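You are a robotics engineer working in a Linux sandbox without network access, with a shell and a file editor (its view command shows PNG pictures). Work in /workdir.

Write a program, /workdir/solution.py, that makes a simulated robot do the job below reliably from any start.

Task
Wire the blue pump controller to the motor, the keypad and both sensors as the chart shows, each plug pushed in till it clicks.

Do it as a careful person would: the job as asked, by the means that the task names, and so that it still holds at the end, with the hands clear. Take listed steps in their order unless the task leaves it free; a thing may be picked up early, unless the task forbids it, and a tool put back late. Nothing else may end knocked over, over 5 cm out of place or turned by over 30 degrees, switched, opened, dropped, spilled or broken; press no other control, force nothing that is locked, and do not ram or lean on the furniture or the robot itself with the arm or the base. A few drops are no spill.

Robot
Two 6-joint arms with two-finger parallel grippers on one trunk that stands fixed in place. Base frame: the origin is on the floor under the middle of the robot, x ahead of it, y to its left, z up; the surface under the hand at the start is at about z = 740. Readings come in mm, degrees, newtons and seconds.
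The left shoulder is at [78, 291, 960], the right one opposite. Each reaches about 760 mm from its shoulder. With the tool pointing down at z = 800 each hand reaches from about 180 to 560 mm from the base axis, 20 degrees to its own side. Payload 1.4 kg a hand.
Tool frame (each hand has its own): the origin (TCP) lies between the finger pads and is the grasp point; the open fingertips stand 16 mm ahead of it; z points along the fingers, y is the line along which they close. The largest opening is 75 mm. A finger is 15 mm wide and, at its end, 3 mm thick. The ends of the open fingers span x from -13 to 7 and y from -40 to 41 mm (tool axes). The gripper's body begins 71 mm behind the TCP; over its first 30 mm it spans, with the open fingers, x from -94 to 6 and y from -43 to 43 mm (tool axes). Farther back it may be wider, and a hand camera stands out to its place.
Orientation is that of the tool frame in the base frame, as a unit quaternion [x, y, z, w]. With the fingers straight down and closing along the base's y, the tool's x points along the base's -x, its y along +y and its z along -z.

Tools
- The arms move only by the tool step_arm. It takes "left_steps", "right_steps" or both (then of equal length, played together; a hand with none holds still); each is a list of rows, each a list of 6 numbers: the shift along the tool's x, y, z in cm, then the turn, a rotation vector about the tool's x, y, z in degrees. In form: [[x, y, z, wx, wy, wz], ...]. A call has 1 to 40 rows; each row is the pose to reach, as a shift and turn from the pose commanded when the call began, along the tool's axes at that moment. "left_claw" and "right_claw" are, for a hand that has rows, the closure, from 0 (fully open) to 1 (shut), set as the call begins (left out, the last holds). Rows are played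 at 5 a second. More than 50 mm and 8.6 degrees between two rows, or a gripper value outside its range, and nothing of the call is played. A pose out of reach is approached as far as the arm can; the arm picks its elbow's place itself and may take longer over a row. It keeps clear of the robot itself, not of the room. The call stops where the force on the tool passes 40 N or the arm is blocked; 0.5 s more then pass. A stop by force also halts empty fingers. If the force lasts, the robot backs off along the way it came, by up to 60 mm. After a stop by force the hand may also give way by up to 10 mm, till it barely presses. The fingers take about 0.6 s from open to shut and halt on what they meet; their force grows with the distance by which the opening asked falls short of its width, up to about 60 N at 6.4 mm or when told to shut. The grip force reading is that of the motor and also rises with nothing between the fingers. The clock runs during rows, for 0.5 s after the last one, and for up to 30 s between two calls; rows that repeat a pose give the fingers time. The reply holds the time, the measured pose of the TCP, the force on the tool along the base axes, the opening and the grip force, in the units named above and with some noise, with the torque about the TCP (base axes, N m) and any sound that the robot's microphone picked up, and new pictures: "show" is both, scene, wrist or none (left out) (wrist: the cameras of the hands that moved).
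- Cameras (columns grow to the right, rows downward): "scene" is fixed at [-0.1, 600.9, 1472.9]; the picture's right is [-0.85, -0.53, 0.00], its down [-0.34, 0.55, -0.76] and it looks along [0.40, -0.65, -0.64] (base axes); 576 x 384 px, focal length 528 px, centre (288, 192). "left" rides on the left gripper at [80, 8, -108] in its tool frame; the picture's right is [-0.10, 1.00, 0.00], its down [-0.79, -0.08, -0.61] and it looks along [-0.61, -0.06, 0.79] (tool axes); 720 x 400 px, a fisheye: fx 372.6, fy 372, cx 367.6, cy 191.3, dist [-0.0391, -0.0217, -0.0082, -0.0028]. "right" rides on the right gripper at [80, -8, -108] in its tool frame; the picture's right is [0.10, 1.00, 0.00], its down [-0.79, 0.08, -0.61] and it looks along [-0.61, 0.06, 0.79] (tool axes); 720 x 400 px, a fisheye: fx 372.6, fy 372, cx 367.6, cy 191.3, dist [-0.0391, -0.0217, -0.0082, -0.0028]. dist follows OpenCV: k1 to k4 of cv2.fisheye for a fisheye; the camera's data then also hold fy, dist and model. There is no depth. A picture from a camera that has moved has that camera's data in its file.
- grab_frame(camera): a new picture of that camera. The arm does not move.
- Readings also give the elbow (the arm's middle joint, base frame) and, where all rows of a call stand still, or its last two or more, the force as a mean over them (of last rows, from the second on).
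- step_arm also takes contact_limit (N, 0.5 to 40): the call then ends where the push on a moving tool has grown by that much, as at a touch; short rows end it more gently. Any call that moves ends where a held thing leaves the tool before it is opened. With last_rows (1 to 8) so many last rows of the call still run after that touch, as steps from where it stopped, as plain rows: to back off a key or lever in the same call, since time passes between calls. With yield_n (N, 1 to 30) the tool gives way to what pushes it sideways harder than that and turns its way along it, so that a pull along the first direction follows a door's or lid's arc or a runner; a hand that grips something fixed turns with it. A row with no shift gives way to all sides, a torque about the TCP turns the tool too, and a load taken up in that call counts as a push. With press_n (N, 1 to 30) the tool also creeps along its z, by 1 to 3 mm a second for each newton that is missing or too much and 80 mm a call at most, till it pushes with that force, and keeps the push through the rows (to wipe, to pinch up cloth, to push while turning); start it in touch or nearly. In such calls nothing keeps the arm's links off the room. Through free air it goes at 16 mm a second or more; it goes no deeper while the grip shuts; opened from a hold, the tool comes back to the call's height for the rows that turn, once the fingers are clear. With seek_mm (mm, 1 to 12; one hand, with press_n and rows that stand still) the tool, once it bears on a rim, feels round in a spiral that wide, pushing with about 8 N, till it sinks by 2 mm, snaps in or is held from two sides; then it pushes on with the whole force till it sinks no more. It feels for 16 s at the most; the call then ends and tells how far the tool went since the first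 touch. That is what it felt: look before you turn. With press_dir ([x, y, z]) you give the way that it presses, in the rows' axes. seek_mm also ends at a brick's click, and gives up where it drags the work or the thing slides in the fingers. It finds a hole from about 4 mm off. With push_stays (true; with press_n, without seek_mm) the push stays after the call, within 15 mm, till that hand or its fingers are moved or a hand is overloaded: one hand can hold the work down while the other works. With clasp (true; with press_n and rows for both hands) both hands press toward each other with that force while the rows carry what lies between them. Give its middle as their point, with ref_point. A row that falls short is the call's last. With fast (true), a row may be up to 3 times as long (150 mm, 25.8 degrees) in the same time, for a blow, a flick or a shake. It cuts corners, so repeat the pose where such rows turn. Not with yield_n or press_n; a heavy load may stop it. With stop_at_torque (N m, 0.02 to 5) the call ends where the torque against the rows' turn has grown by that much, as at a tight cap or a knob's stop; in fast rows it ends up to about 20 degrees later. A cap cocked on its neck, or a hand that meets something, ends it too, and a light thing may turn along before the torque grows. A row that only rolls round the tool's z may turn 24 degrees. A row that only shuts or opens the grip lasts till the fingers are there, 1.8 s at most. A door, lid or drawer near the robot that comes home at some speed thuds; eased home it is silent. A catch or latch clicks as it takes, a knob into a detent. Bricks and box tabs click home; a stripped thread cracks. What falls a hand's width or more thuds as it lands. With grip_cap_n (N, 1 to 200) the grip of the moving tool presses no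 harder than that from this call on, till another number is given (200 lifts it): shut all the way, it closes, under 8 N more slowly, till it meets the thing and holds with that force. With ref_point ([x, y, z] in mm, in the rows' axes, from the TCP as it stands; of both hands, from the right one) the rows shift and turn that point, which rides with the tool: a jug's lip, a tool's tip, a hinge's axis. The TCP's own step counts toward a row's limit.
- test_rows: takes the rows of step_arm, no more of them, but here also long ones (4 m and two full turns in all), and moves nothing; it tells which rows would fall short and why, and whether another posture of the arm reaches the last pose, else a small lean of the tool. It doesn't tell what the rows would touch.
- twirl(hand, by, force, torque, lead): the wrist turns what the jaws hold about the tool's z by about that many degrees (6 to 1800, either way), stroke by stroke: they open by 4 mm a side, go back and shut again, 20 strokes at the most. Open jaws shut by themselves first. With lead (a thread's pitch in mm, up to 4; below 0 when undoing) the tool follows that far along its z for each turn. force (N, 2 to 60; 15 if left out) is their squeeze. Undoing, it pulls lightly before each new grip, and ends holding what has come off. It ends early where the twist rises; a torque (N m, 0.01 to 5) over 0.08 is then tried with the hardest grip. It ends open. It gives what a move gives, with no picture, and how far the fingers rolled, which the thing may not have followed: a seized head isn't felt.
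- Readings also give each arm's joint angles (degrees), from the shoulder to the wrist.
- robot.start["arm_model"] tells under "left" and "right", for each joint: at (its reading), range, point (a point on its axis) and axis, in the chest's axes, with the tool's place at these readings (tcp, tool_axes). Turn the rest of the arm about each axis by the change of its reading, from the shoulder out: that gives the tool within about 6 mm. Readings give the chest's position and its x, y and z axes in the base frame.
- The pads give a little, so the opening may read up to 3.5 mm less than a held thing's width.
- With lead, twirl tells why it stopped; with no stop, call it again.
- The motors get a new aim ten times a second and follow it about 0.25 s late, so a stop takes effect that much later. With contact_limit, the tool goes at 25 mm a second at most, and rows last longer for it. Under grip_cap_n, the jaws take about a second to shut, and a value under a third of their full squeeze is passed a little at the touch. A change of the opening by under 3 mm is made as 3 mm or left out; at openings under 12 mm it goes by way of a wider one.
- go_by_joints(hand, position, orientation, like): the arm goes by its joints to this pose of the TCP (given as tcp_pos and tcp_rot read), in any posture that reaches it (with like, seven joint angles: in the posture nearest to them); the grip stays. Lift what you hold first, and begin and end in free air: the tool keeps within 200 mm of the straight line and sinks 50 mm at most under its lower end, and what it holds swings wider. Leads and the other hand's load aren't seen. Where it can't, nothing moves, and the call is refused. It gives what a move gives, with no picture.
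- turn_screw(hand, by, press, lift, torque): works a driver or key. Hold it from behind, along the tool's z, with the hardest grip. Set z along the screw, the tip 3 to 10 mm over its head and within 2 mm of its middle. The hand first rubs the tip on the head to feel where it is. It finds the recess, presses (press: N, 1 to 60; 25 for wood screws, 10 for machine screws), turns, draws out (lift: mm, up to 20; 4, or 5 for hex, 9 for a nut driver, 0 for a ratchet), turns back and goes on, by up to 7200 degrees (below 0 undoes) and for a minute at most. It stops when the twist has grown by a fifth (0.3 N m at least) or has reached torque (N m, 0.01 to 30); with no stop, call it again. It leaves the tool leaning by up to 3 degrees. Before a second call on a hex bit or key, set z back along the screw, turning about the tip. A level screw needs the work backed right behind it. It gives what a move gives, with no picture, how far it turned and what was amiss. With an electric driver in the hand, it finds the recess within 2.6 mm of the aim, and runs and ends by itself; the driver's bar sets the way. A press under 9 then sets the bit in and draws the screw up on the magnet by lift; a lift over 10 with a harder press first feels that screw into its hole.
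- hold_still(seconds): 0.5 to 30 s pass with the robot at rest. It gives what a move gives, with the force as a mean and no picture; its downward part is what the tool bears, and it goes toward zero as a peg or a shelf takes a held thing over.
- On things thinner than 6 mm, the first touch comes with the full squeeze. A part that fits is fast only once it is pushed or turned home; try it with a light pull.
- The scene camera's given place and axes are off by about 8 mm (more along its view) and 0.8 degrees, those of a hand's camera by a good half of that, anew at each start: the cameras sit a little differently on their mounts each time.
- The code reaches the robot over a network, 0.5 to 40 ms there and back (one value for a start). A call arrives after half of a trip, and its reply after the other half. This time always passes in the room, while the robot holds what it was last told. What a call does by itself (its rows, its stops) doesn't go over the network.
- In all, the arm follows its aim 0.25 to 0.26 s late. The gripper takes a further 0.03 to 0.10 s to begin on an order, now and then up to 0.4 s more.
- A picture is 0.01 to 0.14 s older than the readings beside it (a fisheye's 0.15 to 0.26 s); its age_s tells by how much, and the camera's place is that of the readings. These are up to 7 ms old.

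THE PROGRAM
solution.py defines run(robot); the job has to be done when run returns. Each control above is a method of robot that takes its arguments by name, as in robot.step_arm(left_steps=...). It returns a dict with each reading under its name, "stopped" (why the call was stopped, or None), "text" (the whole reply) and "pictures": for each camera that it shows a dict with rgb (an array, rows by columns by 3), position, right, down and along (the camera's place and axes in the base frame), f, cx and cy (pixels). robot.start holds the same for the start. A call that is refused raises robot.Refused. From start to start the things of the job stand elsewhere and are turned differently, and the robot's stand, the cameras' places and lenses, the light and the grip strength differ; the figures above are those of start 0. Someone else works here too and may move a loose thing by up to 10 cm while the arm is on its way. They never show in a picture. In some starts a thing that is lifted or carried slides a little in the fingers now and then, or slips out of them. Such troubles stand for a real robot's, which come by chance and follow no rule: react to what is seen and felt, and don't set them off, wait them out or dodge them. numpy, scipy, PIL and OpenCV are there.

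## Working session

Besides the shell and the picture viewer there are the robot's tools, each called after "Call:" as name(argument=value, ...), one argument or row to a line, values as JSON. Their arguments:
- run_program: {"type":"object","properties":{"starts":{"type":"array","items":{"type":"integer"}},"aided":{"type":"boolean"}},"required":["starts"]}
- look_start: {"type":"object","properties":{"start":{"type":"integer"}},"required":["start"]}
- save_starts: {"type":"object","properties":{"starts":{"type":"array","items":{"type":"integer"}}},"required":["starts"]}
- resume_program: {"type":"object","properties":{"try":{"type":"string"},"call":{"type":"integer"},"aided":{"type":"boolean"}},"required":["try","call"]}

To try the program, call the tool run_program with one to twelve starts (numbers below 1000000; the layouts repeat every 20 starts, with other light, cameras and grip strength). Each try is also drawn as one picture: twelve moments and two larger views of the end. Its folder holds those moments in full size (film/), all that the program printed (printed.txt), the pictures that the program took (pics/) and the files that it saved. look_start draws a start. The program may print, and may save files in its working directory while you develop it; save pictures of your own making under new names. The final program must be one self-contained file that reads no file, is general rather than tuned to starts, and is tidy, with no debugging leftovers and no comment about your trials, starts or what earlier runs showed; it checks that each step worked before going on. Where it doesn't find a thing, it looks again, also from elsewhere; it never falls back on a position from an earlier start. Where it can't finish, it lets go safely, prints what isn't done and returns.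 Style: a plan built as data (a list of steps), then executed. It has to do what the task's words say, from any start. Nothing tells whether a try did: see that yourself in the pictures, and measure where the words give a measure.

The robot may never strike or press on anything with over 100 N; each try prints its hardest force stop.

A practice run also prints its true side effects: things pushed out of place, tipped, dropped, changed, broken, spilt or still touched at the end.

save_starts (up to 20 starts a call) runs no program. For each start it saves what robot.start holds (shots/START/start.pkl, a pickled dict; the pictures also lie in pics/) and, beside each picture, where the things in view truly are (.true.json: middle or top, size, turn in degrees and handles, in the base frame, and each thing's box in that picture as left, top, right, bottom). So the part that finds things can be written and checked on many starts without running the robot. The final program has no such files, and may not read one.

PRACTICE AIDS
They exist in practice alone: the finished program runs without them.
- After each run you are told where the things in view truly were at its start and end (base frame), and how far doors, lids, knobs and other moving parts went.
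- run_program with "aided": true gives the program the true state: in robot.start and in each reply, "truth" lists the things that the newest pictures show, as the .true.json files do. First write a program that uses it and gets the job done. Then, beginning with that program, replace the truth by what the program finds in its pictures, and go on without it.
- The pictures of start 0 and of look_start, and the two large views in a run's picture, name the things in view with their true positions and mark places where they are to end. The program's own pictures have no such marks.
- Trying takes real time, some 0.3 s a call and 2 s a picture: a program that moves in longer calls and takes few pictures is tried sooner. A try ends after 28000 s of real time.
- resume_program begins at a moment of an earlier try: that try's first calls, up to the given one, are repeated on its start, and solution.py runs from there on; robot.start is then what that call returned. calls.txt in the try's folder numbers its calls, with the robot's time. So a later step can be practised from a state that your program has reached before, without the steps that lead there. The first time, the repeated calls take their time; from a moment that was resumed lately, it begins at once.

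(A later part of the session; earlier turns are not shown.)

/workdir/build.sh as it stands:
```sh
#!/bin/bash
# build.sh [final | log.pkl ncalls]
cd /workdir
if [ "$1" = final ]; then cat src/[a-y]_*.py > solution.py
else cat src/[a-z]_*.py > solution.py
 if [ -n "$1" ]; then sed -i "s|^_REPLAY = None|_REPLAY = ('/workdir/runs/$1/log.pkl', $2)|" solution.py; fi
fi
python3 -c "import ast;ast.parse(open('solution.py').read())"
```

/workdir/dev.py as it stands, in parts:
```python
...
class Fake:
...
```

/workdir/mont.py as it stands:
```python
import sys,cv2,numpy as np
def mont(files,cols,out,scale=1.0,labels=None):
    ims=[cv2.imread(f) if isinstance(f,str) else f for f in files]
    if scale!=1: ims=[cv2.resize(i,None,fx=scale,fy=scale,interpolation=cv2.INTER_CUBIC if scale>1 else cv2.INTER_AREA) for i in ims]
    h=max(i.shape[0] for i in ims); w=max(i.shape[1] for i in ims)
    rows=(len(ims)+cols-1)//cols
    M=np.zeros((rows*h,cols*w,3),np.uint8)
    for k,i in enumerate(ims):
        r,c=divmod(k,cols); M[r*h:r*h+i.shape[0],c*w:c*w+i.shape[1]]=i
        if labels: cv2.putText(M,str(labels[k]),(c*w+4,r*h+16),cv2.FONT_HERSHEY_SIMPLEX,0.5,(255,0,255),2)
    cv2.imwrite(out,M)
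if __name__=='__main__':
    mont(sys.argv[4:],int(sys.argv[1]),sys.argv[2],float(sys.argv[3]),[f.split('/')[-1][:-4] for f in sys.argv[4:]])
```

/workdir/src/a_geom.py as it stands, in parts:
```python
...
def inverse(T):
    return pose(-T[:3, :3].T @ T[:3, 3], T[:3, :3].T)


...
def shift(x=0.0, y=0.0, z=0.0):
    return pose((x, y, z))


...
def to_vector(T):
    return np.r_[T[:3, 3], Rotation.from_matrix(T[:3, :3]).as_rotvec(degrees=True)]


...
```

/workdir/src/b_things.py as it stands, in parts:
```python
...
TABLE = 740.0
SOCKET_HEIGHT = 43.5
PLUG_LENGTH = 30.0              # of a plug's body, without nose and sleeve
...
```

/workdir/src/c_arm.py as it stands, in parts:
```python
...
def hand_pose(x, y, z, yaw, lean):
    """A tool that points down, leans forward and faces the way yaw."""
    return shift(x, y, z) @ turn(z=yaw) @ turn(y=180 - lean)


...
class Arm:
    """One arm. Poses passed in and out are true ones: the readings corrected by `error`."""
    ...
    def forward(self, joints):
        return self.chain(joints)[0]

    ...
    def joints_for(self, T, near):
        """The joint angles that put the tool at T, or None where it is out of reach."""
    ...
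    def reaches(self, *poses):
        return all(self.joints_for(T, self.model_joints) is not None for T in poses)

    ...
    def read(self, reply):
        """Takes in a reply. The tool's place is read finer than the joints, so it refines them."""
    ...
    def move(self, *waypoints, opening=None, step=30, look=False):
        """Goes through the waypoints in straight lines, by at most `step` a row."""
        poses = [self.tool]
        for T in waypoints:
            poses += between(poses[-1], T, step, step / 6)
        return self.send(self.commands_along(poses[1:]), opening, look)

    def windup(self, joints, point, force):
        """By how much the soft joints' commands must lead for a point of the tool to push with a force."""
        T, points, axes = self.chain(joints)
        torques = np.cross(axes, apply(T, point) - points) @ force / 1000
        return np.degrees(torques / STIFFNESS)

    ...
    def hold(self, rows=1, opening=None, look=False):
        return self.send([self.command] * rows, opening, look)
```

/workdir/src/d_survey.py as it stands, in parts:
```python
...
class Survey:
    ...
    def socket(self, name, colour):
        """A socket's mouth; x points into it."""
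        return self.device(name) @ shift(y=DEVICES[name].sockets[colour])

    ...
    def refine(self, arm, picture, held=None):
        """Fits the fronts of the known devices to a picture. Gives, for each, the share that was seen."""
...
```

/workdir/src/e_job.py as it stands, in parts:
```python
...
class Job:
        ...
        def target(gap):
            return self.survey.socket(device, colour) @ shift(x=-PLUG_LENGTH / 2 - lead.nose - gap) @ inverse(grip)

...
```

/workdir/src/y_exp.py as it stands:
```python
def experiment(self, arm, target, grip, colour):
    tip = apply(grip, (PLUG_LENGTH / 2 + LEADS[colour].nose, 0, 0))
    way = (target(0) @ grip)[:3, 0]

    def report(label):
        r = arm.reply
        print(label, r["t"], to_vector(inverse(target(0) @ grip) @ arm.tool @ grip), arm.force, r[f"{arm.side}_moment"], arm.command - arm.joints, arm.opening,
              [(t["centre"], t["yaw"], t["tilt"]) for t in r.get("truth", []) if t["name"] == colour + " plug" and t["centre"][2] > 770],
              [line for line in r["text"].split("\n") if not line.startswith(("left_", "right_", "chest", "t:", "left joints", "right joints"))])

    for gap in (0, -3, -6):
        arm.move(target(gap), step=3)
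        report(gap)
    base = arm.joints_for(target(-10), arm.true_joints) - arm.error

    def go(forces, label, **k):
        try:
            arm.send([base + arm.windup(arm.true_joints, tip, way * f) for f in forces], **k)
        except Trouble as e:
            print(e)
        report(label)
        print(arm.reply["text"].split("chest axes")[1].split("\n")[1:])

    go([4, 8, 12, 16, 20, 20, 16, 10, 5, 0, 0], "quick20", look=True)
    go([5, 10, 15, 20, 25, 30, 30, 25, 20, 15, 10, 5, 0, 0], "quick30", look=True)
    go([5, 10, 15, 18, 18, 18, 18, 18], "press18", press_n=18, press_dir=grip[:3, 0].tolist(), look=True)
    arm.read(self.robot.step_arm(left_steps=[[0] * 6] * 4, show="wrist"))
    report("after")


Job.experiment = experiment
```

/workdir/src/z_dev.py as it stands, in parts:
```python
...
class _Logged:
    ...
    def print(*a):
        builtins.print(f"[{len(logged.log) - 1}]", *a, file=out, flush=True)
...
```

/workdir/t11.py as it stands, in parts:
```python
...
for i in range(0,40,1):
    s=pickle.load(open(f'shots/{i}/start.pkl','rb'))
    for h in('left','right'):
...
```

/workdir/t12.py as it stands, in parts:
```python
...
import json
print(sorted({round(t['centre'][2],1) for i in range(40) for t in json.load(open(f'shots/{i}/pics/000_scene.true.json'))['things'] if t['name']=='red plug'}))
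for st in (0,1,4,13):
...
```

```bash
cd /workdir/runs/$(ls /workdir/runs | tail -1) && pwd && tail -n +25 out.txt | cut -c1-530; ls pics | grep png | tr '\n' ' '
```

```text
/workdir/runs/009_start0
[24] -6 68.7 [ 3.89  0.23  0.29  0.18  0.63 -0.22] [-2.2  0.2  0.3] [-0.02, -0.04, -0.04] [-0.22  0.89 -0.6  -0.58 -0.33 -0.05] 14.9 [([515.0, 240.0, 786.0], -90.0, 88)] []
[25] quick20 83.4 [ 9.69 -0.25  0.53  0.22 -0.01 -0.26] [-0.29 -0.26 -0.61] [0.08, -0.07, 0.0] [-0.03  0.11 -0.05 -0.07 -0.1   0.25] 14.9 [([520.0, 240.0, 786.0], -90.0, 88)] []
[25] []
[26] the left arm stopped short: stopped in row 13 (left hand): the arm was blocked; the commanded pose is now the measured one
[26] quick30 86.3 [ 3.68  0.73  2.17  0.31  1.45 -0.37] [-2.  0. -3.] [0.02, 0.1, 0.02] [0. 0. 0. 0. 0. 0.] 14.9 [([514.0, 240.0, 787.0], -90.0, 86)] ['stops so far: 1', 'stopped in row 13 (left hand): the arm was blocked; the commanded pose is now the measured one']
[26] ['stops so far: 1', 'stopped in row 13 (left hand): the arm was blocked; the commanded pose is now the measured one']
[27] the left arm stopped short: stopped in row 11 (left hand): the arm was blocked; the commanded pose is now the measured one
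[27] press18 89.0 [10.49  0.14  1.64  0.55  2.22 -0.41] [-27.93   0.78   7.45] [0.07, -0.03, 0.0] [0. 0. 0. 0. 0. 0.] 14.9 [([521.0, 240.0, 787.0], -90.0, 85)] ['stops so far: 2', 'stopped in row 11 (left hand): the arm was blocked; the commanded pose is now the measured one']
[27] ['stops so far: 2', 'stopped in row 11 (left hand): the arm was blocked; the commanded pose is now the measured one']
[28] after 90.4 [10.96  0.36  1.5   0.62  2.09 -0.36] [-0.05 -0.33 -2.03] [0.04, -0.14, -0.05] [-0.02 -0.03 -0.03  0.18 -0.09 -0.  ] 14.9 [([521.0, 240.0, 787.0], -90.0, 85)] ['stops so far: 2']
036_left.png 038_left.png 039_left.png 041_left.png 
```

```bash
cd /workdir && python3 - <<'E'
s=open('/workdir/src/y_exp.py').read()
a=s.index('    go([5, 10, 15, 20, 25'); b=s.index('Job.experiment')
s=s[:a]+'''    arm.hold(4, opening=34, look=True)
    report("open")
    S = self.survey.socket("keypad", colour)
    arm.move(shift(-10, 0, 50) @ arm.tool, opening=75)
    for T in (hand_pose(20, 0, 65, 0, 0), hand_pose(-30, 10, 50, -75, 15), hand_pose(-10, 20, 60, 50, 10)):
        if arm.reaches(S @ T):
            p = arm.move(S @ T, look=True)
            print(self.survey.refine(arm, p))
            report("view")


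'''+s[b:]
open('/workdir/src/y_exp.py','w').write(s)
E
./build.sh 007_start0 24
```

```text
(no output)
```

Call:
resume_program(
  try="007_start0",
  call=24,
  aided=true,
)

```text
start 0: the program ran to its end; ended at 102 s after 6 calls; force stops 0; side effects: none; picture: runs/010_start0/film.png
truly, at the start (base frame, mm): red lead middle [351.0, 233.0, 742.0]; red plug middle [323.0, 103.0, 748.0], turned 177.0 degrees; red plug middle [367.0, 101.0, 748.0], turned 177.0 degrees; yellow lead middle [426.0, 293.0, 743.0]; yellow plug middle [422.0, 184.0, 747.0], turned -170.0 degrees; yellow plug middle [465.0, 192.0, 747.0], turned -170.0 degrees; blue lead middle [426.0, -41.0, 743.0]; blue plug middle [421.0, 66.0, 747.0], turned -9.0 degrees; blue plug middle [465.0, 59.0, 747.0], turned -10.0 degrees; white lead middle [455.0, -206.0, 743.0]; white plug middle [421.0, -78.0, 747.0], turned 6.0 degrees; white plug middle [465.0, -74.0, 747.0], turned 5.0 degrees
truly, at the end (base frame, mm): red lead middle [349.0, 233.0, 742.0]; red plug middle [323.0, 103.0, 748.0], turned 177.0 degrees; red plug middle [367.0, 101.0, 748.0], turned 177.0 degrees; yellow lead middle [416.0, 284.0, 753.0]; yellow plug middle [422.0, 178.0, 747.0], turned -158.0 degrees; yellow plug middle [521.0, 240.0, 785.0], turned -90.0 degrees; blue lead middle [426.0, -41.0, 743.0]; blue plug middle [421.0, 66.0, 747.0], turned -9.0 degrees; blue plug middle [465.0, 59.0, 747.0], turned -10.0 degrees; white lead middle [455.0, -206.0, 743.0]; white plug middle [421.0, -78.0, 747.0], turned 6.0 degrees; white plug middle [465.0, -74.0, 747.0], turned 5.0 degrees; wiring chart middle [802.0, 62.0, 873.0], turned -78.0 degrees
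```

```bash
cd /workdir/runs/$(ls /workdir/runs | tail -1) && pwd && tail -n +26 out.txt | cut -c1-330; cd /workdir; python3 mont.py 2 tmp/a.png 1 runs/$(ls /workdir/runs | tail -1)/pics/*left.png
```

```text
/workdir/runs/010_start0
[25] quick20 83.5 [10.13 -0.32  0.19  0.01 -0.31 -0.29] [ 0.02 -0.22 -1.73] [0.07, -0.01, 0.0] [ 0.11  0.15 -0.37  0.54  0.09  0.26] 14.9 [([521.0, 240.0, 786.0], -90.0, 88)] []
[25] []
[26] open 85.4 [10.2  -0.07  0.29  0.08 -0.33 -0.24] [ 0.16 -0.27 -0.33] [-0.01, 0.0, 0.0] [ 0.06  0.16 -0.37  0.54  0.01  0.25] 34.0 [([521.0, 240.0, 785.0], -90.0, 90)] []
[28] {}
[28] view 92.7 [ -1.82   2.82  36.99  11.89  14.61 -75.17] [-1.53 -0.01 -0.29] [0.01, -0.01, 0.0] [ 0.13  0.75 -0.19  0.09  0.16 -0.32] 75.1 [([521.0, 240.0, 785.0], -90.0, 90)] []
[30] {'keypad': 0.7592592592592593}
[30] view 102.3 [21.57 22.49 45.19 -8.95 20.93 48.69] [0.1  0.01 0.2 ] [-0.01, 0.01, -0.03] [-0.17  0.53 -0.09  0.11  0.24  0.51] 75.1 [([521.0, 240.0, 785.0], -90.0, 90)] []
```

View /workdir/tmp/a.png

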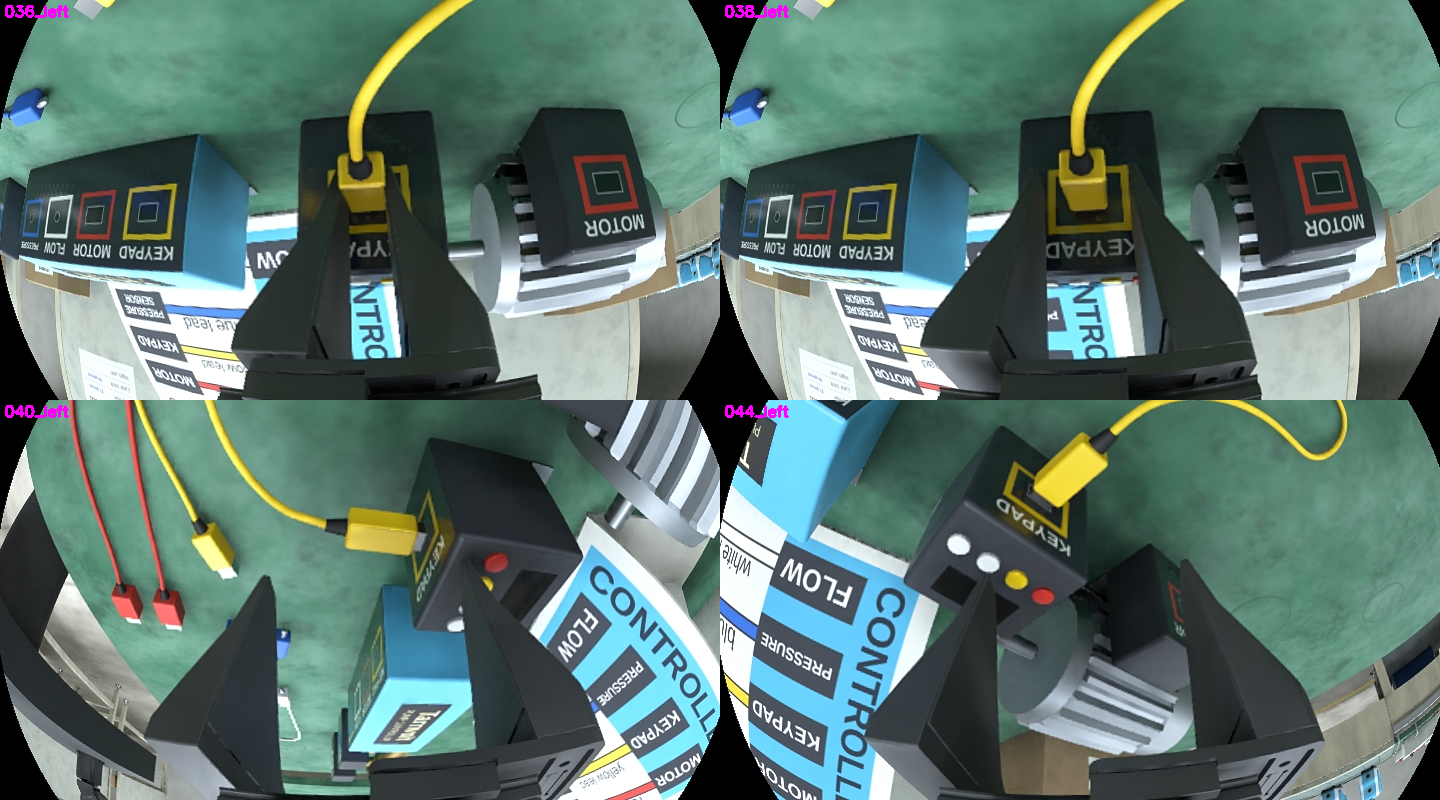

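```bash
cd /workdir && python3 - <<'E'
import cv2
from mont import mont
a=cv2.imread('runs/010_start0/pics/040_left.png')[70:200,320:480]; b=cv2.imread('runs/010_start0/pics/044_left.png')[10:140,250:410]
g=lambda i:(255*(i/255.)**.6).astype('uint8')
mont([g(a),g(b)],2,'tmp/a.png',4.4)
s=open('/workdir/src/y_exp.py').read()
a=s.index('    go([4, 8, 12'); b=s.index('Job.experiment')
s=s[:a]+'''    for f in (3, 5, 6, 7, 8, 9, 10, 12, 16):
        go([f / 2, f, f, f, f / 2, 0, 0], f"push{f}", look=True)
    for f in (2, 4, 6, 8, 10, 12, 14, 17):
        go([-f / 2, -f, -f, -f, -f / 2, 0, 0], f"pull{f}", look=True)
        if (inverse(target(0) @ grip) @ arm.tool @ grip)[0, 3] < 2:
            break


'''+s[b:]
s=s.replace('''        print(arm.reply["text"].split("chest axes")[1].split("\\n")[1:])\n''','')
s=s.replace("base = arm.joints_for(target(-10), arm.true_joints) - arm.error\n","")
s=s.replace('''        def go(forces, label, **k):
        try:''','''    def go(forces, label, **k):
        base = arm.joints_for(target(-(inverse(target(0) @ grip) @ arm.tool @ grip)[0, 3]), arm.true_joints) - arm.error
        try:''').replace('''    
    def go(forces, label, **k):
        try:''','''    def go(forces, label, **k):
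        base = arm.joints_for(target(-(inverse(target(0) @ grip) @ arm.tool @ grip)[0, 3]), arm.true_joints) - arm.error
        try:''')
open('/workdir/src/y_exp.py','w').write(s); print(s[600:])
E
./build.sh 007_start0 24
```

```text
st", "t:", "left joints", "right joints"))])

    for gap in (0, -3, -6):
        arm.move(target(gap), step=3)
        report(gap)
    def go(forces, label, **k):
        base = arm.joints_for(target(-(inverse(target(0) @ grip) @ arm.tool @ grip)[0, 3]), arm.true_joints) - arm.error
        try:
            arm.send([base + arm.windup(arm.true_joints, tip, way * f) for f in forces], **k)
        except Trouble as e:
            print(e)
        report(label)

    for f in (3, 5, 6, 7, 8, 9, 10, 12, 16):
        go([f / 2, f, f, f, f / 2, 0, 0], f"push{f}", look=True)
    for f in (2, 4, 6, 8, 10, 12, 14, 17):
        go([-f / 2, -f, -f, -f, -f / 2, 0, 0], f"pull{f}", look=True)
        if (inverse(target(0) @ grip) @ arm.tool @ grip)[0, 3] < 2:
            break


Job.experiment = experiment
```

View /workdir/tmp/a.png

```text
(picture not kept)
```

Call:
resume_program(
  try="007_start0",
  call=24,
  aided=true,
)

```text
start 0: the program ran to its end; ended at 117 s after 14 calls; force stops 0; side effects: tr keypad lead b is still touched; picture: runs/011_start0/film.png
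truly, at the start (base frame, mm): red lead middle [351.0, 233.0, 742.0]; red plug middle [323.0, 103.0, 748.0], turned 177.0 degrees; red plug middle [367.0, 101.0, 748.0], turned 177.0 degrees; yellow lead middle [426.0, 293.0, 743.0]; yellow plug middle [422.0, 184.0, 747.0], turned -170.0 degrees; yellow plug middle [465.0, 192.0, 747.0], turned -170.0 degrees; blue lead middle [426.0, -41.0, 743.0]; blue plug middle [421.0, 66.0, 747.0], turned -9.0 degrees; blue plug middle [465.0, 59.0, 747.0], turned -10.0 degrees; white lead middle [455.0, -206.0, 743.0]; white plug middle [421.0, -78.0, 747.0], turned 6.0 degrees; white plug middle [465.0, -74.0, 747.0], turned 5.0 degrees
truly, at the end (base frame, mm): red lead middle [318.0, 230.0, 742.0]; red plug middle [323.0, 100.0, 748.0], turned -175.0 degrees; red plug middle [366.0, 104.0, 748.0], turned -171.0 degrees; yellow lead middle [391.0, 256.0, 752.0]; yellow plug middle [436.0, 158.0, 747.0], turned -137.0 degrees; yellow plug middle [508.0, 238.0, 777.0], turned -90.0 degrees; blue lead middle [426.0, -41.0, 743.0]; blue plug middle [421.0, 66.0, 747.0], turned -9.0 degrees; blue plug middle [465.0, 59.0, 747.0], turned -10.0 degrees; white lead middle [455.0, -206.0, 743.0]; white plug middle [421.0, -78.0, 747.0], turned 6.0 degrees; white plug middle [465.0, -74.0, 747.0], turned 5.0 degrees; wiring chart middle [802.0, 62.0, 873.0], turned -78.0 degrees
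```

```bash
cd /workdir/runs/$(ls /workdir/runs | tail -1) && pwd && tail -n +25 out.txt | cut -c1-330
```

```text
/workdir/runs/011_start0
[24] -6 68.7 [ 3.89  0.23  0.29  0.18  0.63 -0.22] [-2.2  0.2  0.3] [-0.02, -0.04, -0.04] [-0.22  0.89 -0.6  -0.58 -0.33 -0.05] 14.9 [([515.0, 240.0, 786.0], -90.0, 88)] []
[25] push3 82.4 [ 4.72 -0.02  0.28  0.03  0.06 -0.14] [ 0.04 -0.19  1.01] [0.03, -0.07, 0.0] [-0.01 -0.13  0.34 -0.26  0.07  0.16] 14.9 [([516.0, 240.0, 786.0], -90.0, 88)] []
[26] push5 84.8 [ 4.75  0.03  0.19  0.04  0.   -0.14] [ 0.14 -0.09  1.19] [-0.01, -0.01, 0.0] [ 0.11  0.02  0.02 -0.04  0.05  0.15] 14.9 [([516.0, 240.0, 786.0], -90.0, 88)] []
[27] push6 87.1 [ 4.98 -0.08  0.17 -0.02 -0.03 -0.05] [-0.45  0.04  1.12] [0.01, -0.02, -0.01] [ 0.01 -0.    0.04 -0.01  0.05  0.04] 14.9 [([516.0, 240.0, 786.0], -90.0, 88)] []
[28] push7 89.5 [ 5.19 -0.01  0.18  0.03 -0.09 -0.14] [-0.16 -0.32  0.93] [0.01, -0.01, -0.05] [ 0.12  0.03 -0.05  0.11  0.04  0.14] 14.9 [([516.0, 240.0, 786.0], -90.0, 88)] []
[29] push8 91.9 [ 5.16  0.02  0.25  0.07 -0.09 -0.23] [-0.43 -0.32  0.75] [0.01, -0.04, -0.01] [-0.02  0.08 -0.12  0.13  0.05  0.24] 14.9 [([516.0, 240.0, 786.0], -90.0, 88)] []
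[30] push9 95.0 [ 5.58  0.25  0.1   0.09 -0.27 -0.08] [0.14 0.28 1.21] [0.03, -0.09, -0.02] [ 0.01  0.07 -0.22  0.41 -0.06  0.14] 14.9 [([516.0, 240.0, 786.0], -90.0, 88)] []
[31] push10 98.2 [ 8.13  0.18 -0.11  0.09 -0.81 -0.03] [-0.03 -0.17  0.35] [0.0, -0.02, -0.03] [-0.01 -0.07 -0.32  1.19 -0.16  0.13] 14.9 [([519.0, 240.0, 785.0], -90.0, 89)] []
[32] push12 101.4 [ 9.06 -0.25 -0.07  0.07 -0.44 -0.08] [ 1.65  0.06 -2.98] [0.01, 0.06, 0.0] [-0.14  0.03 -0.3   0.7  -0.1   0.09] 14.9 [([520.0, 240.0, 786.0], -90.0, 89)] []
[33] push16 104.5 [ 9.51 -0.65  0.13 -0.1  -0.46 -0.35] [ 0.65 -0.31 -1.2 ] [0.06, 0.02, 0.01] [ 0.11  0.16 -0.48  0.8   0.21  0.27] 14.9 [([520.0, 240.0, 786.0], -90.0, 89)] []
[34] pull2 106.9 [ 9.57 -0.4   0.27  0.01 -0.21 -0.31] [ 0.06  0.02 -1.01] [-0.01, -0.01, -0.01] [ 0.06  0.12 -0.25  0.34  0.12  0.26] 14.9 [([520.0, 240.0, 786.0], -90.0, 88)] []
[35] pull4 109.3 [ 9.52 -0.39  0.42  0.02  0.09 -0.21] [ 0.8   0.   -2.27] [0.06, -0.01, -0.01] [ 0.02  0.01  0.14 -0.24  0.09  0.16] 14.9 [([520.0, 240.0, 786.0], -90.0, 88)] []
[36] pull6 111.6 [ 9.47 -0.44  0.33  0.    0.11 -0.22] [-0.63 -0.02 -0.19] [0.04, -0.03, -0.02] [ 0.07 -0.01  0.16 -0.25  0.11  0.16] 14.9 [([520.0, 240.0, 786.0], -90.0, 88)] []
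[37] pull8 114.0 [ 6.59  0.05  0.44 -0.01  0.68 -0.22] [-0.92 -0.09  1.08] [0.04, -0.04, 0.02] [ 0.16  0.23  0.06 -0.94  0.22  0.16] 14.9 [([517.0, 240.0, 786.0], -90.0, 88)] []
[38] pull10 117.2 [-1.71 -0.15 -8.5   0.09  1.75 -0.1 ] [ 0.01 -0.02 -0.63] [0.03, 0.0, -0.02] [-0.24 -0.61 -0.55 -0.6   0.13 -0.09] 14.9 [([508.0, 238.0, 777.0], -90.0, 86)] []
```

```bash
cd /workdir && python3 - <<'E'
s=open('/workdir/src/y_exp.py').read()
a=s.index('    for f in (3, 5, 6'); b=s.index('Job.experiment')
s=s[:a]+'''    go([5, 10, 15, 15, 10, 5, 0, 0], "push15", look=True)
    for peak, stay in ((24, 3), (30, 3), (36, 3), (36, 5)):
        base = arm.joints_for(target(-10), arm.true_joints) - arm.error
        origin = inverse(arm.forward(arm.command))
        cmds = [base + arm.windup(arm.true_joints, tip, way * f * peak) for f in [1 / 3, 2 / 3] + [1] * stay + [2 / 3, 1 / 3, 0.15, 0, 0]]
        rows = [(to_vector(origin @ arm.forward(j)) / (10, 10, 10, 1, 1, 1)).tolist() for j in cmds]
        arm.read(self.robot.step_arm(left_steps=rows, fast=True, show="both"))
        arm.command = arm.joints if arm.reply["stopped"] else cmds[-1]
        report(f"fast{peak}")


'''+s[b:]
open('/workdir/src/y_exp.py','w').write(s)
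E
./build.sh 007_start0 24
```

```text
(no output)
```

Call:
resume_program(
  try="007_start0",
  call=24,
  aided=true,
)

```text
start 0: the program ran to its end; ended at 92 s after 5 calls; force stops 0; side effects: tr keypad lead b is still touched; picture: runs/012_start0/film.png
truly, at the start (base frame, mm): red lead middle [351.0, 233.0, 742.0]; red plug middle [323.0, 103.0, 748.0], turned 177.0 degrees; red plug middle [367.0, 101.0, 748.0], turned 177.0 degrees; yellow lead middle [426.0, 293.0, 743.0]; yellow plug middle [422.0, 184.0, 747.0], turned -170.0 degrees; yellow plug middle [465.0, 192.0, 747.0], turned -170.0 degrees; blue lead middle [426.0, -41.0, 743.0]; blue plug middle [421.0, 66.0, 747.0], turned -9.0 degrees; blue plug middle [465.0, 59.0, 747.0], turned -10.0 degrees; white lead middle [455.0, -206.0, 743.0]; white plug middle [421.0, -78.0, 747.0], turned 6.0 degrees; white plug middle [465.0, -74.0, 747.0], turned 5.0 degrees
truly, at the end (base frame, mm): red lead middle [349.0, 233.0, 742.0]; red plug middle [323.0, 103.0, 748.0], turned 177.0 degrees; red plug middle [367.0, 101.0, 748.0], turned 177.0 degrees; yellow lead middle [416.0, 280.0, 756.0]; yellow plug middle [422.0, 172.0, 747.0], turned -159.0 degrees; yellow plug middle [523.0, 240.0, 787.0], turned -90.0 degrees; blue lead middle [426.0, -41.0, 743.0]; blue plug middle [421.0, 66.0, 747.0], turned -9.0 degrees; blue plug middle [465.0, 59.0, 747.0], turned -10.0 degrees; white lead middle [455.0, -206.0, 743.0]; white plug middle [421.0, -78.0, 747.0], turned 6.0 degrees; white plug middle [465.0, -74.0, 747.0], turned 5.0 degrees; wiring chart middle [802.0, 62.0, 873.0], turned -78.0 degrees
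```

```bash
cd /workdir/runs/$(ls /workdir/runs | tail -1) && pwd && tail -n +25 out.txt | cut -c1-430; cat printed.txt; cd /workdir; python3 -c "
import cv2
a=cv2.imread('runs/010_start0/film.png'); print(a.shape); cv2.imwrite('tmp/a.png',a[600:])"
```

```text
/workdir/runs/012_start0
[24] -6 68.7 [ 3.89  0.23  0.29  0.18  0.63 -0.22] [-2.2  0.2  0.3] [-0.02, -0.04, -0.04] [-0.22  0.89 -0.6  -0.58 -0.33 -0.05] 14.9 [([515.0, 240.0, 786.0], -90.0, 88)] []
[25] push15 84.8 [ 8.8  -0.47 -0.04 -0.04 -0.93 -0.22] [ 1.58 -0.23 -0.96] [0.03, 0.0, 0.0] [ 0.03 -0.4   0.21  1.14  0.05  0.26] 14.9 [([520.0, 240.0, 785.0], -90.0, 89)] []
[26] fast24 87.4 [14.4  -0.49 -0.12  0.19 -1.28 -0.28] [ 2.8 -0.2 -4.6] [0.02, 0.09, -0.01] [-0.09 -0.18 -0.37  1.82 -0.21  0.36] 14.9 [([526.0, 240.0, 785.0], -90.0, 89)] ['heard: snap']
[27] fast30 88.9 [12.73 -0.13  0.66  0.21 -0.63 -0.17] [-1.6  1.3 -2.6] [-0.01, 0.06, -0.02] [0. 0. 0. 0. 0. 0.] 14.9 [([523.0, 240.0, 786.0], -90.0, 89)] ['stops so far: 1', 'stopped in row 6 (left hand): the arm was blocked; the commanded pose is now the measured one']
[28] fast36 90.4 [10.77  0.07  2.63 -0.23 -1.07 -0.15] [-4.7  0.   3.6] [-0.01, -0.06, -0.01] [0. 0. 0. 0. 0. 0.] 14.9 [([520.0, 240.0, 787.0], -90.0, 86)] ['stops so far: 2', 'stopped in row 5 (left hand): the arm was blocked; the commanded pose is now the measured one']
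[29] fast36 91.9 [13.37  0.39  2.37 -0.04 -1.23 -0.13] [-2.6  0.5  0.6] [-0.05, -0.12, -0.01] [0. 0. 0. 0. 0. 0.] 14.9 [([523.0, 240.0, 787.0], -90.0, 86)] ['stops so far: 3', 'stopped in row 5 (left hand): the arm was blocked; the commanded pose is now the measured one']
(1000, 1280, 3)
```

View /workdir/tmp/a.png

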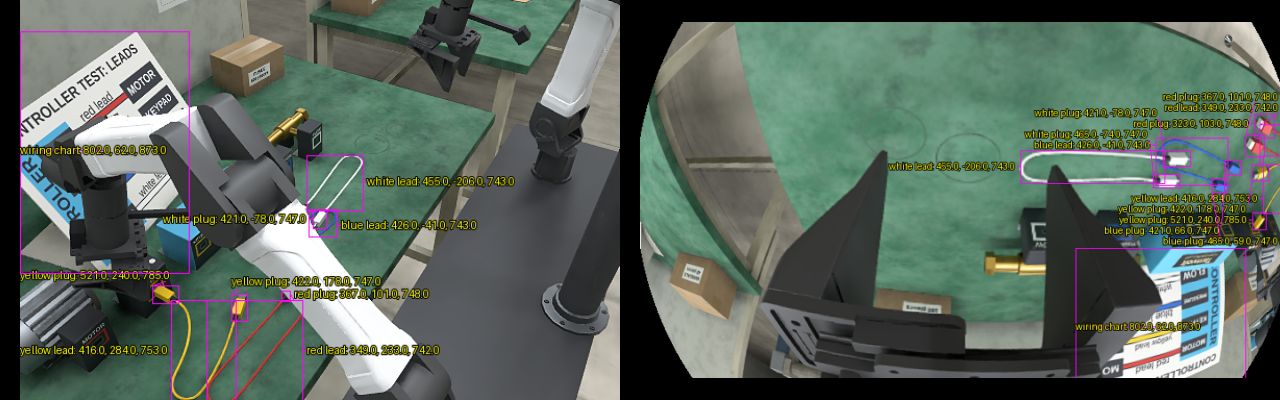

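```bash
cd /workdir && python3 - <<'E'
s=open('/workdir/src/y_exp.py').read()
a=s.index('    go([5, 10, 15, 15'); b=s.index('Job.experiment')
s=s[:a]+'''    last = 0
    for f in np.arange(2.5, 36, 2.5):
        go([(last + f) / 2, f, f], f"F{f}", look=False)
        last = f
        if "heard" in arm.reply["text"] or arm.reply["stopped"]:
            break
    print({k: v for k, v in arm.reply.items() if k not in ("text", "pictures", "truth") and not k.startswith(("left_", "right_"))})
    if not arm.reply["stopped"]:
        go(list(np.linspace(last, 0, 6)[1:]), "down", look=True)
        for f in (2, 4, 6, 8, 10, 12, 14, 17):
            go([-f / 2, -f, -f, -f, -f / 2, 0, 0], f"pull{f}", look=True)
            if (inverse(target(0) @ grip) @ arm.tool @ grip)[0, 3] < 10:
                break


'''+s[b:]
open('/workdir/src/y_exp.py','w').write(s)
E
./build.sh 007_start0 24
```

```text
(no output)
```

Call:
resume_program(
  try="007_start0",
  call=24,
  aided=true,
)

```text
start 0: the program ran to its end; ended at 88 s after 5 calls; force stops 0; side effects: tr keypad lead b is still touched; picture: runs/013_start0/film.png
truly, at the start (base frame, mm): red lead middle [351.0, 233.0, 742.0]; red plug middle [323.0, 103.0, 748.0], turned 177.0 degrees; red plug middle [367.0, 101.0, 748.0], turned 177.0 degrees; yellow lead middle [426.0, 293.0, 743.0]; yellow plug middle [422.0, 184.0, 747.0], turned -170.0 degrees; yellow plug middle [465.0, 192.0, 747.0], turned -170.0 degrees; blue lead middle [426.0, -41.0, 743.0]; blue plug middle [421.0, 66.0, 747.0], turned -9.0 degrees; blue plug middle [465.0, 59.0, 747.0], turned -10.0 degrees; white lead middle [455.0, -206.0, 743.0]; white plug middle [421.0, -78.0, 747.0], turned 6.0 degrees; white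 plug middle [465.0, -74.0, 747.0], turned 5.0 degrees
truly, at the end (base frame, mm): red lead middle [349.0, 233.0, 742.0]; red plug middle [323.0, 103.0, 748.0], turned 177.0 degrees; red plug middle [367.0, 101.0, 748.0], turned 177.0 degrees; yellow lead middle [415.0, 284.0, 755.0]; yellow plug middle [421.0, 179.0, 747.0], turned -158.0 degrees; yellow plug middle [518.0, 240.0, 786.0], turned -90.0 degrees; blue lead middle [426.0, -41.0, 743.0]; blue plug middle [421.0, 66.0, 747.0], turned -9.0 degrees; blue plug middle [465.0, 59.0, 747.0], turned -10.0 degrees; white lead middle [455.0, -206.0, 743.0]; white plug middle [421.0, -78.0, 747.0], turned 6.0 degrees; white plug middle [465.0, -74.0, 747.0], turned 5.0 degrees; wiring chart middle [802.0, 62.0, 873.0], turned -78.0 degrees
```

```bash
cd /workdir/runs/$(ls /workdir/runs | tail -1) && pwd && tail -n +25 out.txt | cut -c1-430
```

```text
/workdir/runs/013_start0
[24] -6 68.7 [ 3.89  0.23  0.29  0.18  0.63 -0.22] [-2.2  0.2  0.3] [-0.02, -0.04, -0.04] [-0.22  0.89 -0.6  -0.58 -0.33 -0.05] 14.9 [([515.0, 240.0, 786.0], -90.0, 88)] []
[25] F2.5 83.4 [ 5.35 -0.1   0.78  0.01 -0.13 -0.14] [-0.9  0.6  0.2] [-0.01, 0.0, -0.01] [-0.01 -0.39 -0.4  -3.49  0.39  0.16] 14.9 [([515.0, 240.0, 786.0], -90.0, 88)] []
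[26] F5.0 84.5 [ 6.36  0.01  1.09 -0.02 -0.32  0.09] [-3.5 -0.4 -1.2] [-0.01, 0.14, -0.01] [-0.09 -0.5  -1.46 -6.53  0.57 -0.05] 14.9 [([516.0, 240.0, 786.0], -90.0, 88)] []
[27] F7.5 85.7 [ 7.41  0.35  1.3  -0.06 -0.5   0.15] [-5.9  1.1 -2.8] [-0.02, 0.17, -0.01] [-0.15 -0.69 -2.4  -9.59  0.88 -0.06] 14.9 [([516.0, 240.0, 786.0], -90.0, 88)] []
[28] F10.0 86.8 [ 8.68  0.51  1.62 -0.02 -0.72  0.09] [-7.6  0.  -3.4] [0.01, 0.23, 0.01] [ -0.25  -0.89  -3.31 -12.62   1.16   0.04] 14.9 [([516.0, 240.0, 786.0], -90.0, 88)] []
[29] the left arm stopped short: stopped in row 3 (left hand): the arm was blocked; the commanded pose is now the measured one
[29] F12.5 88.5 [ 7.87  0.31  0.3   0.04  0.14 -0.05] [-0.5 -0.3 -0.6] [0.01, 0.04, 0.0] [0. 0. 0. 0. 0. 0.] 14.9 [([518.0, 240.0, 786.0], -90.0, 88)] ['stops so far: 1', 'stopped in row 3 (left hand): the arm was blocked; the commanded pose is now the measured one']
[29] {'stopped': 'stopped in row 3 (left hand): the arm was blocked; the commanded pose is now the measured one', 't': 88.5, "left joints allow a turn about the tool's z of": [120.0, -110.0], 'chest position': [-0.1, -0.0, 960.1], 'chest axes': [[1.0, 0.0, 0.0], [0.0, 1.0, 0.0], [0.0, 0.0, 1.0]], 'stops so far': 1, 'stopped in row 3 (left hand)': 'the arm was blocked; the commanded pose is now the measured one'}
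```

```bash
cd /workdir && python3 - <<'E'
s=open('/workdir/src/y_exp.py').read()
a=s.index('    last = 0\n'); b=s.index('Job.experiment')
s=s[:a]+'''    def pulse(peak, stay):
        depth = (inverse(target(0) @ grip) @ arm.tool @ grip)[0, 3]
        base = arm.joints_for(target(-depth - 1), arm.true_joints) - arm.error
        origin = inverse(arm.forward(arm.command))
        cmds = [base + arm.windup(arm.true_joints, tip, way * f) for f in [5, 10] + [(10 + peak) / 2] * (peak > 24) + [peak] * stay + [(10 + peak) / 2] * (peak > 24) + [10, 6, 3, 0, 0]]
        rows = [(to_vector(origin @ arm.forward(j)) / (10, 10, 10, 1, 1, 1)).tolist() for j in cmds]
        arm.read(self.robot.step_arm(left_steps=rows, fast=True, show="none"))
        arm.command = arm.joints if arm.reply["stopped"] else cmds[-1]
        report(f"pulse{peak}x{stay}")

    for peak in (14, 16, 18, 20, 22, 24, 26, 28):
        pulse(peak, 2)
        if "heard" in arm.reply["text"]:
            print(sorted(arm.reply), arm.reply.get("heard"))
            break
    for peak, stay in ((24, 1), (28, 1), (32, 1), (36, 1), (24, 2), (28, 2), (32, 2), (20, 3), (24, 3), (20, 4), (16, 5), (20, 5), (24, 4)):
        pulse(peak, stay)


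'''+s[b:]
open('/workdir/src/y_exp.py','w').write(s)
E
./build.sh 007_start0 24
```

```text
(no output)
```

Call:
resume_program(
  try="007_start0",
  call=24,
  aided=true,
)

```text
start 0: the program ran to its end; ended at 122 s after 18 calls; force stops 0; side effects: tr keypad lead b is still touched; picture: runs/014_start0/film.png
truly, at the start (base frame, mm): red lead middle [351.0, 233.0, 742.0]; red plug middle [323.0, 103.0, 748.0], turned 177.0 degrees; red plug middle [367.0, 101.0, 748.0], turned 177.0 degrees; yellow lead middle [426.0, 293.0, 743.0]; yellow plug middle [422.0, 184.0, 747.0], turned -170.0 degrees; yellow plug middle [465.0, 192.0, 747.0], turned -170.0 degrees; blue lead middle [426.0, -41.0, 743.0]; blue plug middle [421.0, 66.0, 747.0], turned -9.0 degrees; blue plug middle [465.0, 59.0, 747.0], turned -10.0 degrees; white lead middle [455.0, -206.0, 743.0]; white plug middle [421.0, -78.0, 747.0], turned 6.0 degrees; white plug middle [465.0, -74.0, 747.0], turned 5.0 degrees
truly, at the end (base frame, mm): red lead middle [349.0, 233.0, 742.0]; red plug middle [323.0, 103.0, 748.0], turned 177.0 degrees; red plug middle [367.0, 101.0, 748.0], turned 177.0 degrees; yellow lead middle [417.0, 281.0, 755.0]; yellow plug middle [422.0, 174.0, 747.0], turned -158.0 degrees; yellow plug middle [525.0, 240.0, 786.0], turned -90.0 degrees; blue lead middle [426.0, -41.0, 743.0]; blue plug middle [421.0, 66.0, 747.0], turned -9.0 degrees; blue plug middle [465.0, 59.0, 747.0], turned -10.0 degrees; white lead middle [455.0, -206.0, 743.0]; white plug middle [421.0, -78.0, 747.0], turned 6.0 degrees; white plug middle [465.0, -74.0, 747.0], turned 5.0 degrees; wiring chart middle [802.0, 62.0, 873.0], turned -78.0 degrees
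```

```bash
cd /workdir/runs/$(ls /workdir/runs | tail -1) && pwd && tail -n +26 out.txt | sed -E 's/\[\(\[.*\)\]//; s/the commanded pose is now.*//' | cut -c1-330
```

```text
/workdir/runs/014_start0
[25] pulse14x2 82.3 [ 8.74 -0.45  0.17 -0.   -0.69 -0.22] [2.5 0.1 0.3] [0.0, -0.03, -0.01] [ 0.12 -0.31  0.24  0.78  0.04  0.24] 14.9  []
[26] pulse16x2 84.6 [10.51 -0.53  0.08 -0.1  -0.75 -0.21] [ 0.  -0.8  0.3] [-0.01, 0.0, -0.01] [ 0.1   0.24 -0.77  1.31  0.1   0.16] 14.9  []
[27] pulse18x2 87.0 [10.57 -0.55  0.24 -0.01 -0.03 -0.21] [-1.1  0.1 -1.9] [0.06, -0.04, 0.02] [-0.04  0.2  -0.3   0.15  0.08  0.13] 14.9  []
[28] pulse20x2 89.3 [10.66 -0.43  0.39  0.04 -0.09 -0.29] [-1.9  0.   2.1] [0.03, -0.1, 0.03] [ 0.07  0.24 -0.36  0.22  0.08  0.23] 14.9  []
[29] pulse22x2 91.7 [14.72 -0.28 -0.2   0.16 -0.91 -0.27] [-0.6  0.1  1.5] [0.0, -0.14, -0.03] [-0.02 -0.13 -0.29  1.32 -0.13  0.33] 14.9  ['heard: snap']
[29] ['chest axes', 'chest position', 'heard', "left joints allow a turn about the tool's z of", 'left_elbow', 'left_finger_force', 'left_force', 'left_joint angles', 'left_moment', 'left_opening', 'left_tcp_pos', 'left_tcp_rot', 'pictures', 'right_elbow', 'right_finger_force', 'right_force', 'right_joint angles', 'right_moment'
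[30] pulse24x1 93.8 [14.5  -0.99  0.04 -0.   -0.37 -0.3 ] [ 1.4 -0.4 -2.9] [0.02, 0.05, -0.03] [-0.03  0.38 -0.84  0.83  0.04  0.16] 14.9  []
[31] pulse28x1 96.3 [14.82 -0.41 -0.25  0.06 -0.32 -0.31] [-3.1  0.1  1.8] [0.01, -0.16, -0.02] [ 0.07  0.23 -0.64  0.73  0.05  0.26] 14.9  []
[32] pulse32x1 98.9 [14.7  -0.14 -0.01  0.12 -0.08 -0.17] [ 1.1  0.7 -1.6] [0.03, 0.02, -0.04] [-0.03  0.22 -0.44  0.29 -0.06  0.16] 14.9  []
[33] pulse36x1 101.4 [14.81 -0.58  0.05 -0.02  0.26 -0.36] [-1.1 -0.4 -1. ] [0.01, -0.06, 0.01] [ 0.11  0.03  0.08 -0.34  0.23  0.26] 14.9  []
[34] pulse24x2 103.8 [14.98 -0.27  0.03  0.03 -0.04 -0.31] [-2.2  1.   3.7] [0.0, -0.24, -0.01] [ 0.02  0.16 -0.31  0.2   0.12  0.26] 14.9  []
[35] pulse28x2 105.5 [14.69 -0.02  0.63  0.    0.51 -0.3 ] [ 0.3  0.2 -4.7] [0.05, 0.1, -0.04] [0. 0. 0. 0. 0. 0.] 14.9  ['stops so far: 1', 'stopped in row 7 (left hand): the arm was blocked; 
[36] pulse32x2 107.2 [13.04  0.19  1.12 -0.02  0.74 -0.21] [-0.5 -0.7 -3.9] [-0.01, 0.02, -0.04] [0. 0. 0. 0. 0. 0.] 14.9  ['stops so far: 2', 'stopped in row 6 (left hand): the arm was blocked; 
[37] pulse20x3 109.8 [15.56  1.41  0.15  0.19 -0.57  0.15] [-1.8  0.1  3.4] [-0.01, -0.13, -0.04] [ 0.05  0.05 -0.33  0.82 -0.26  0.09] 14.9  ['stops so far: 2']
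[38] pulse24x3 111.5 [14.86  1.21  0.51  0.21 -0.09  0.  ] [ 1.7 -0.4 -2.9] [0.03, 0.16, -0.02] [0. 0. 0. 0. 0. 0.] 14.9  ['stops so far: 3', 'stopped in row 6 (left hand): the arm was blocked; 
[39] pulse20x4 114.2 [15.36  1.24  0.13  0.26 -0.14 -0.08] [-4.  -0.3  2.9] [0.02, -0.22, 0.01] [ 0.1   0.18 -0.35  0.28 -0.17  0.26] 14.9  ['stops so far: 3']
[40] pulse16x5 117.2 [15.22  0.52  0.19  0.03 -0.11 -0.1 ] [-2.9  0.8  1.9] [-0.04, -0.09, -0.02] [ 0.16  0.29 -0.51  0.34  0.04  0.15] 14.9  ['stops so far: 3']
[41] pulse20x5 120.1 [15.29  0.52  0.21  0.04 -0.06 -0.1 ] [-4.2  0.3  2.3] [0.02, -0.21, -0.02] [ 0.17  0.23 -0.38  0.22  0.03  0.15] 14.9  ['stops so far: 3']
[42] pulse24x4 121.9 [14.65  0.25  0.65 -0.06  0.31 -0.17] [ 0.2  0.4 -4. ] [0.01, 0.17, 0.02] [0. 0. 0. 0. 0. 0.] 14.9  ['stops so far: 4', 'stopped in row 7 (left hand): the arm was blocked; 
```

```bash
cd /workdir && sed -i 's/^SOCKET_HEIGHT = 43.5/SOCKET_HEIGHT = 45.0/' src/b_things.py && rm src/y_exp.py && cat > t17.py <<'E'
exec(open('dev.py').read())
L=pickle.load(open('runs/014_start0/log.pkl','rb')); print([repr(r.get('heard')) for _,_,r in L if 'heard' in r])
a=Arm(Fake(L[0][2]),'left')
MIN_ELBOW=3
for x,y in((560,-86),(560,-38),(540,-86),(520,-86),(560,0),(480,-86),(560,420),(480,420),(480,200)):
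    for lean in(35,40):
        q=a.joints_for(hand_pose(x-24,y,796,0,lean),a.model_joints)
        print(x,y,lean,q,q+a.windup(q,(23,0,25),np.array([32.,0,0])))
# controller positions of the layouts, from the start pictures
for i in range(20):
    s=pickle.load(open(f'shots/{i}/start.pkl','rb')); T=json.load(open(f'shots/{i}/pics/000_scene.true.json'))['things']
    print(i,[t['centre'] for t in T if 'chart' in t['name']],end=' ')
E
python3 t17.py; grep -n "x∈\|480" t*.py | head -3
```

```text
["'snap'"]
t17.py:5:for x,y in((560,-86),(560,-38),(540,-86),(520,-86),(560,0),(480,-86),(560,420),(480,420),(480,200)):Traceback (most recent call last):
  File "/workdir/t17.py", line 8, in <module>
    print(x,y,lean,q,q+a.windup(q,(23,0,25),np.array([32.,0,0])))
                       ~~~~~~~~^^^^^^^^^^^^^^^^^^^^^^^^^^^^^^^^^
  File "<string>", line 588, in windup
  File "<string>", line 490, in chain
TypeError: unsupported operand type(s) for -: 'NoneType' and 'float'
```

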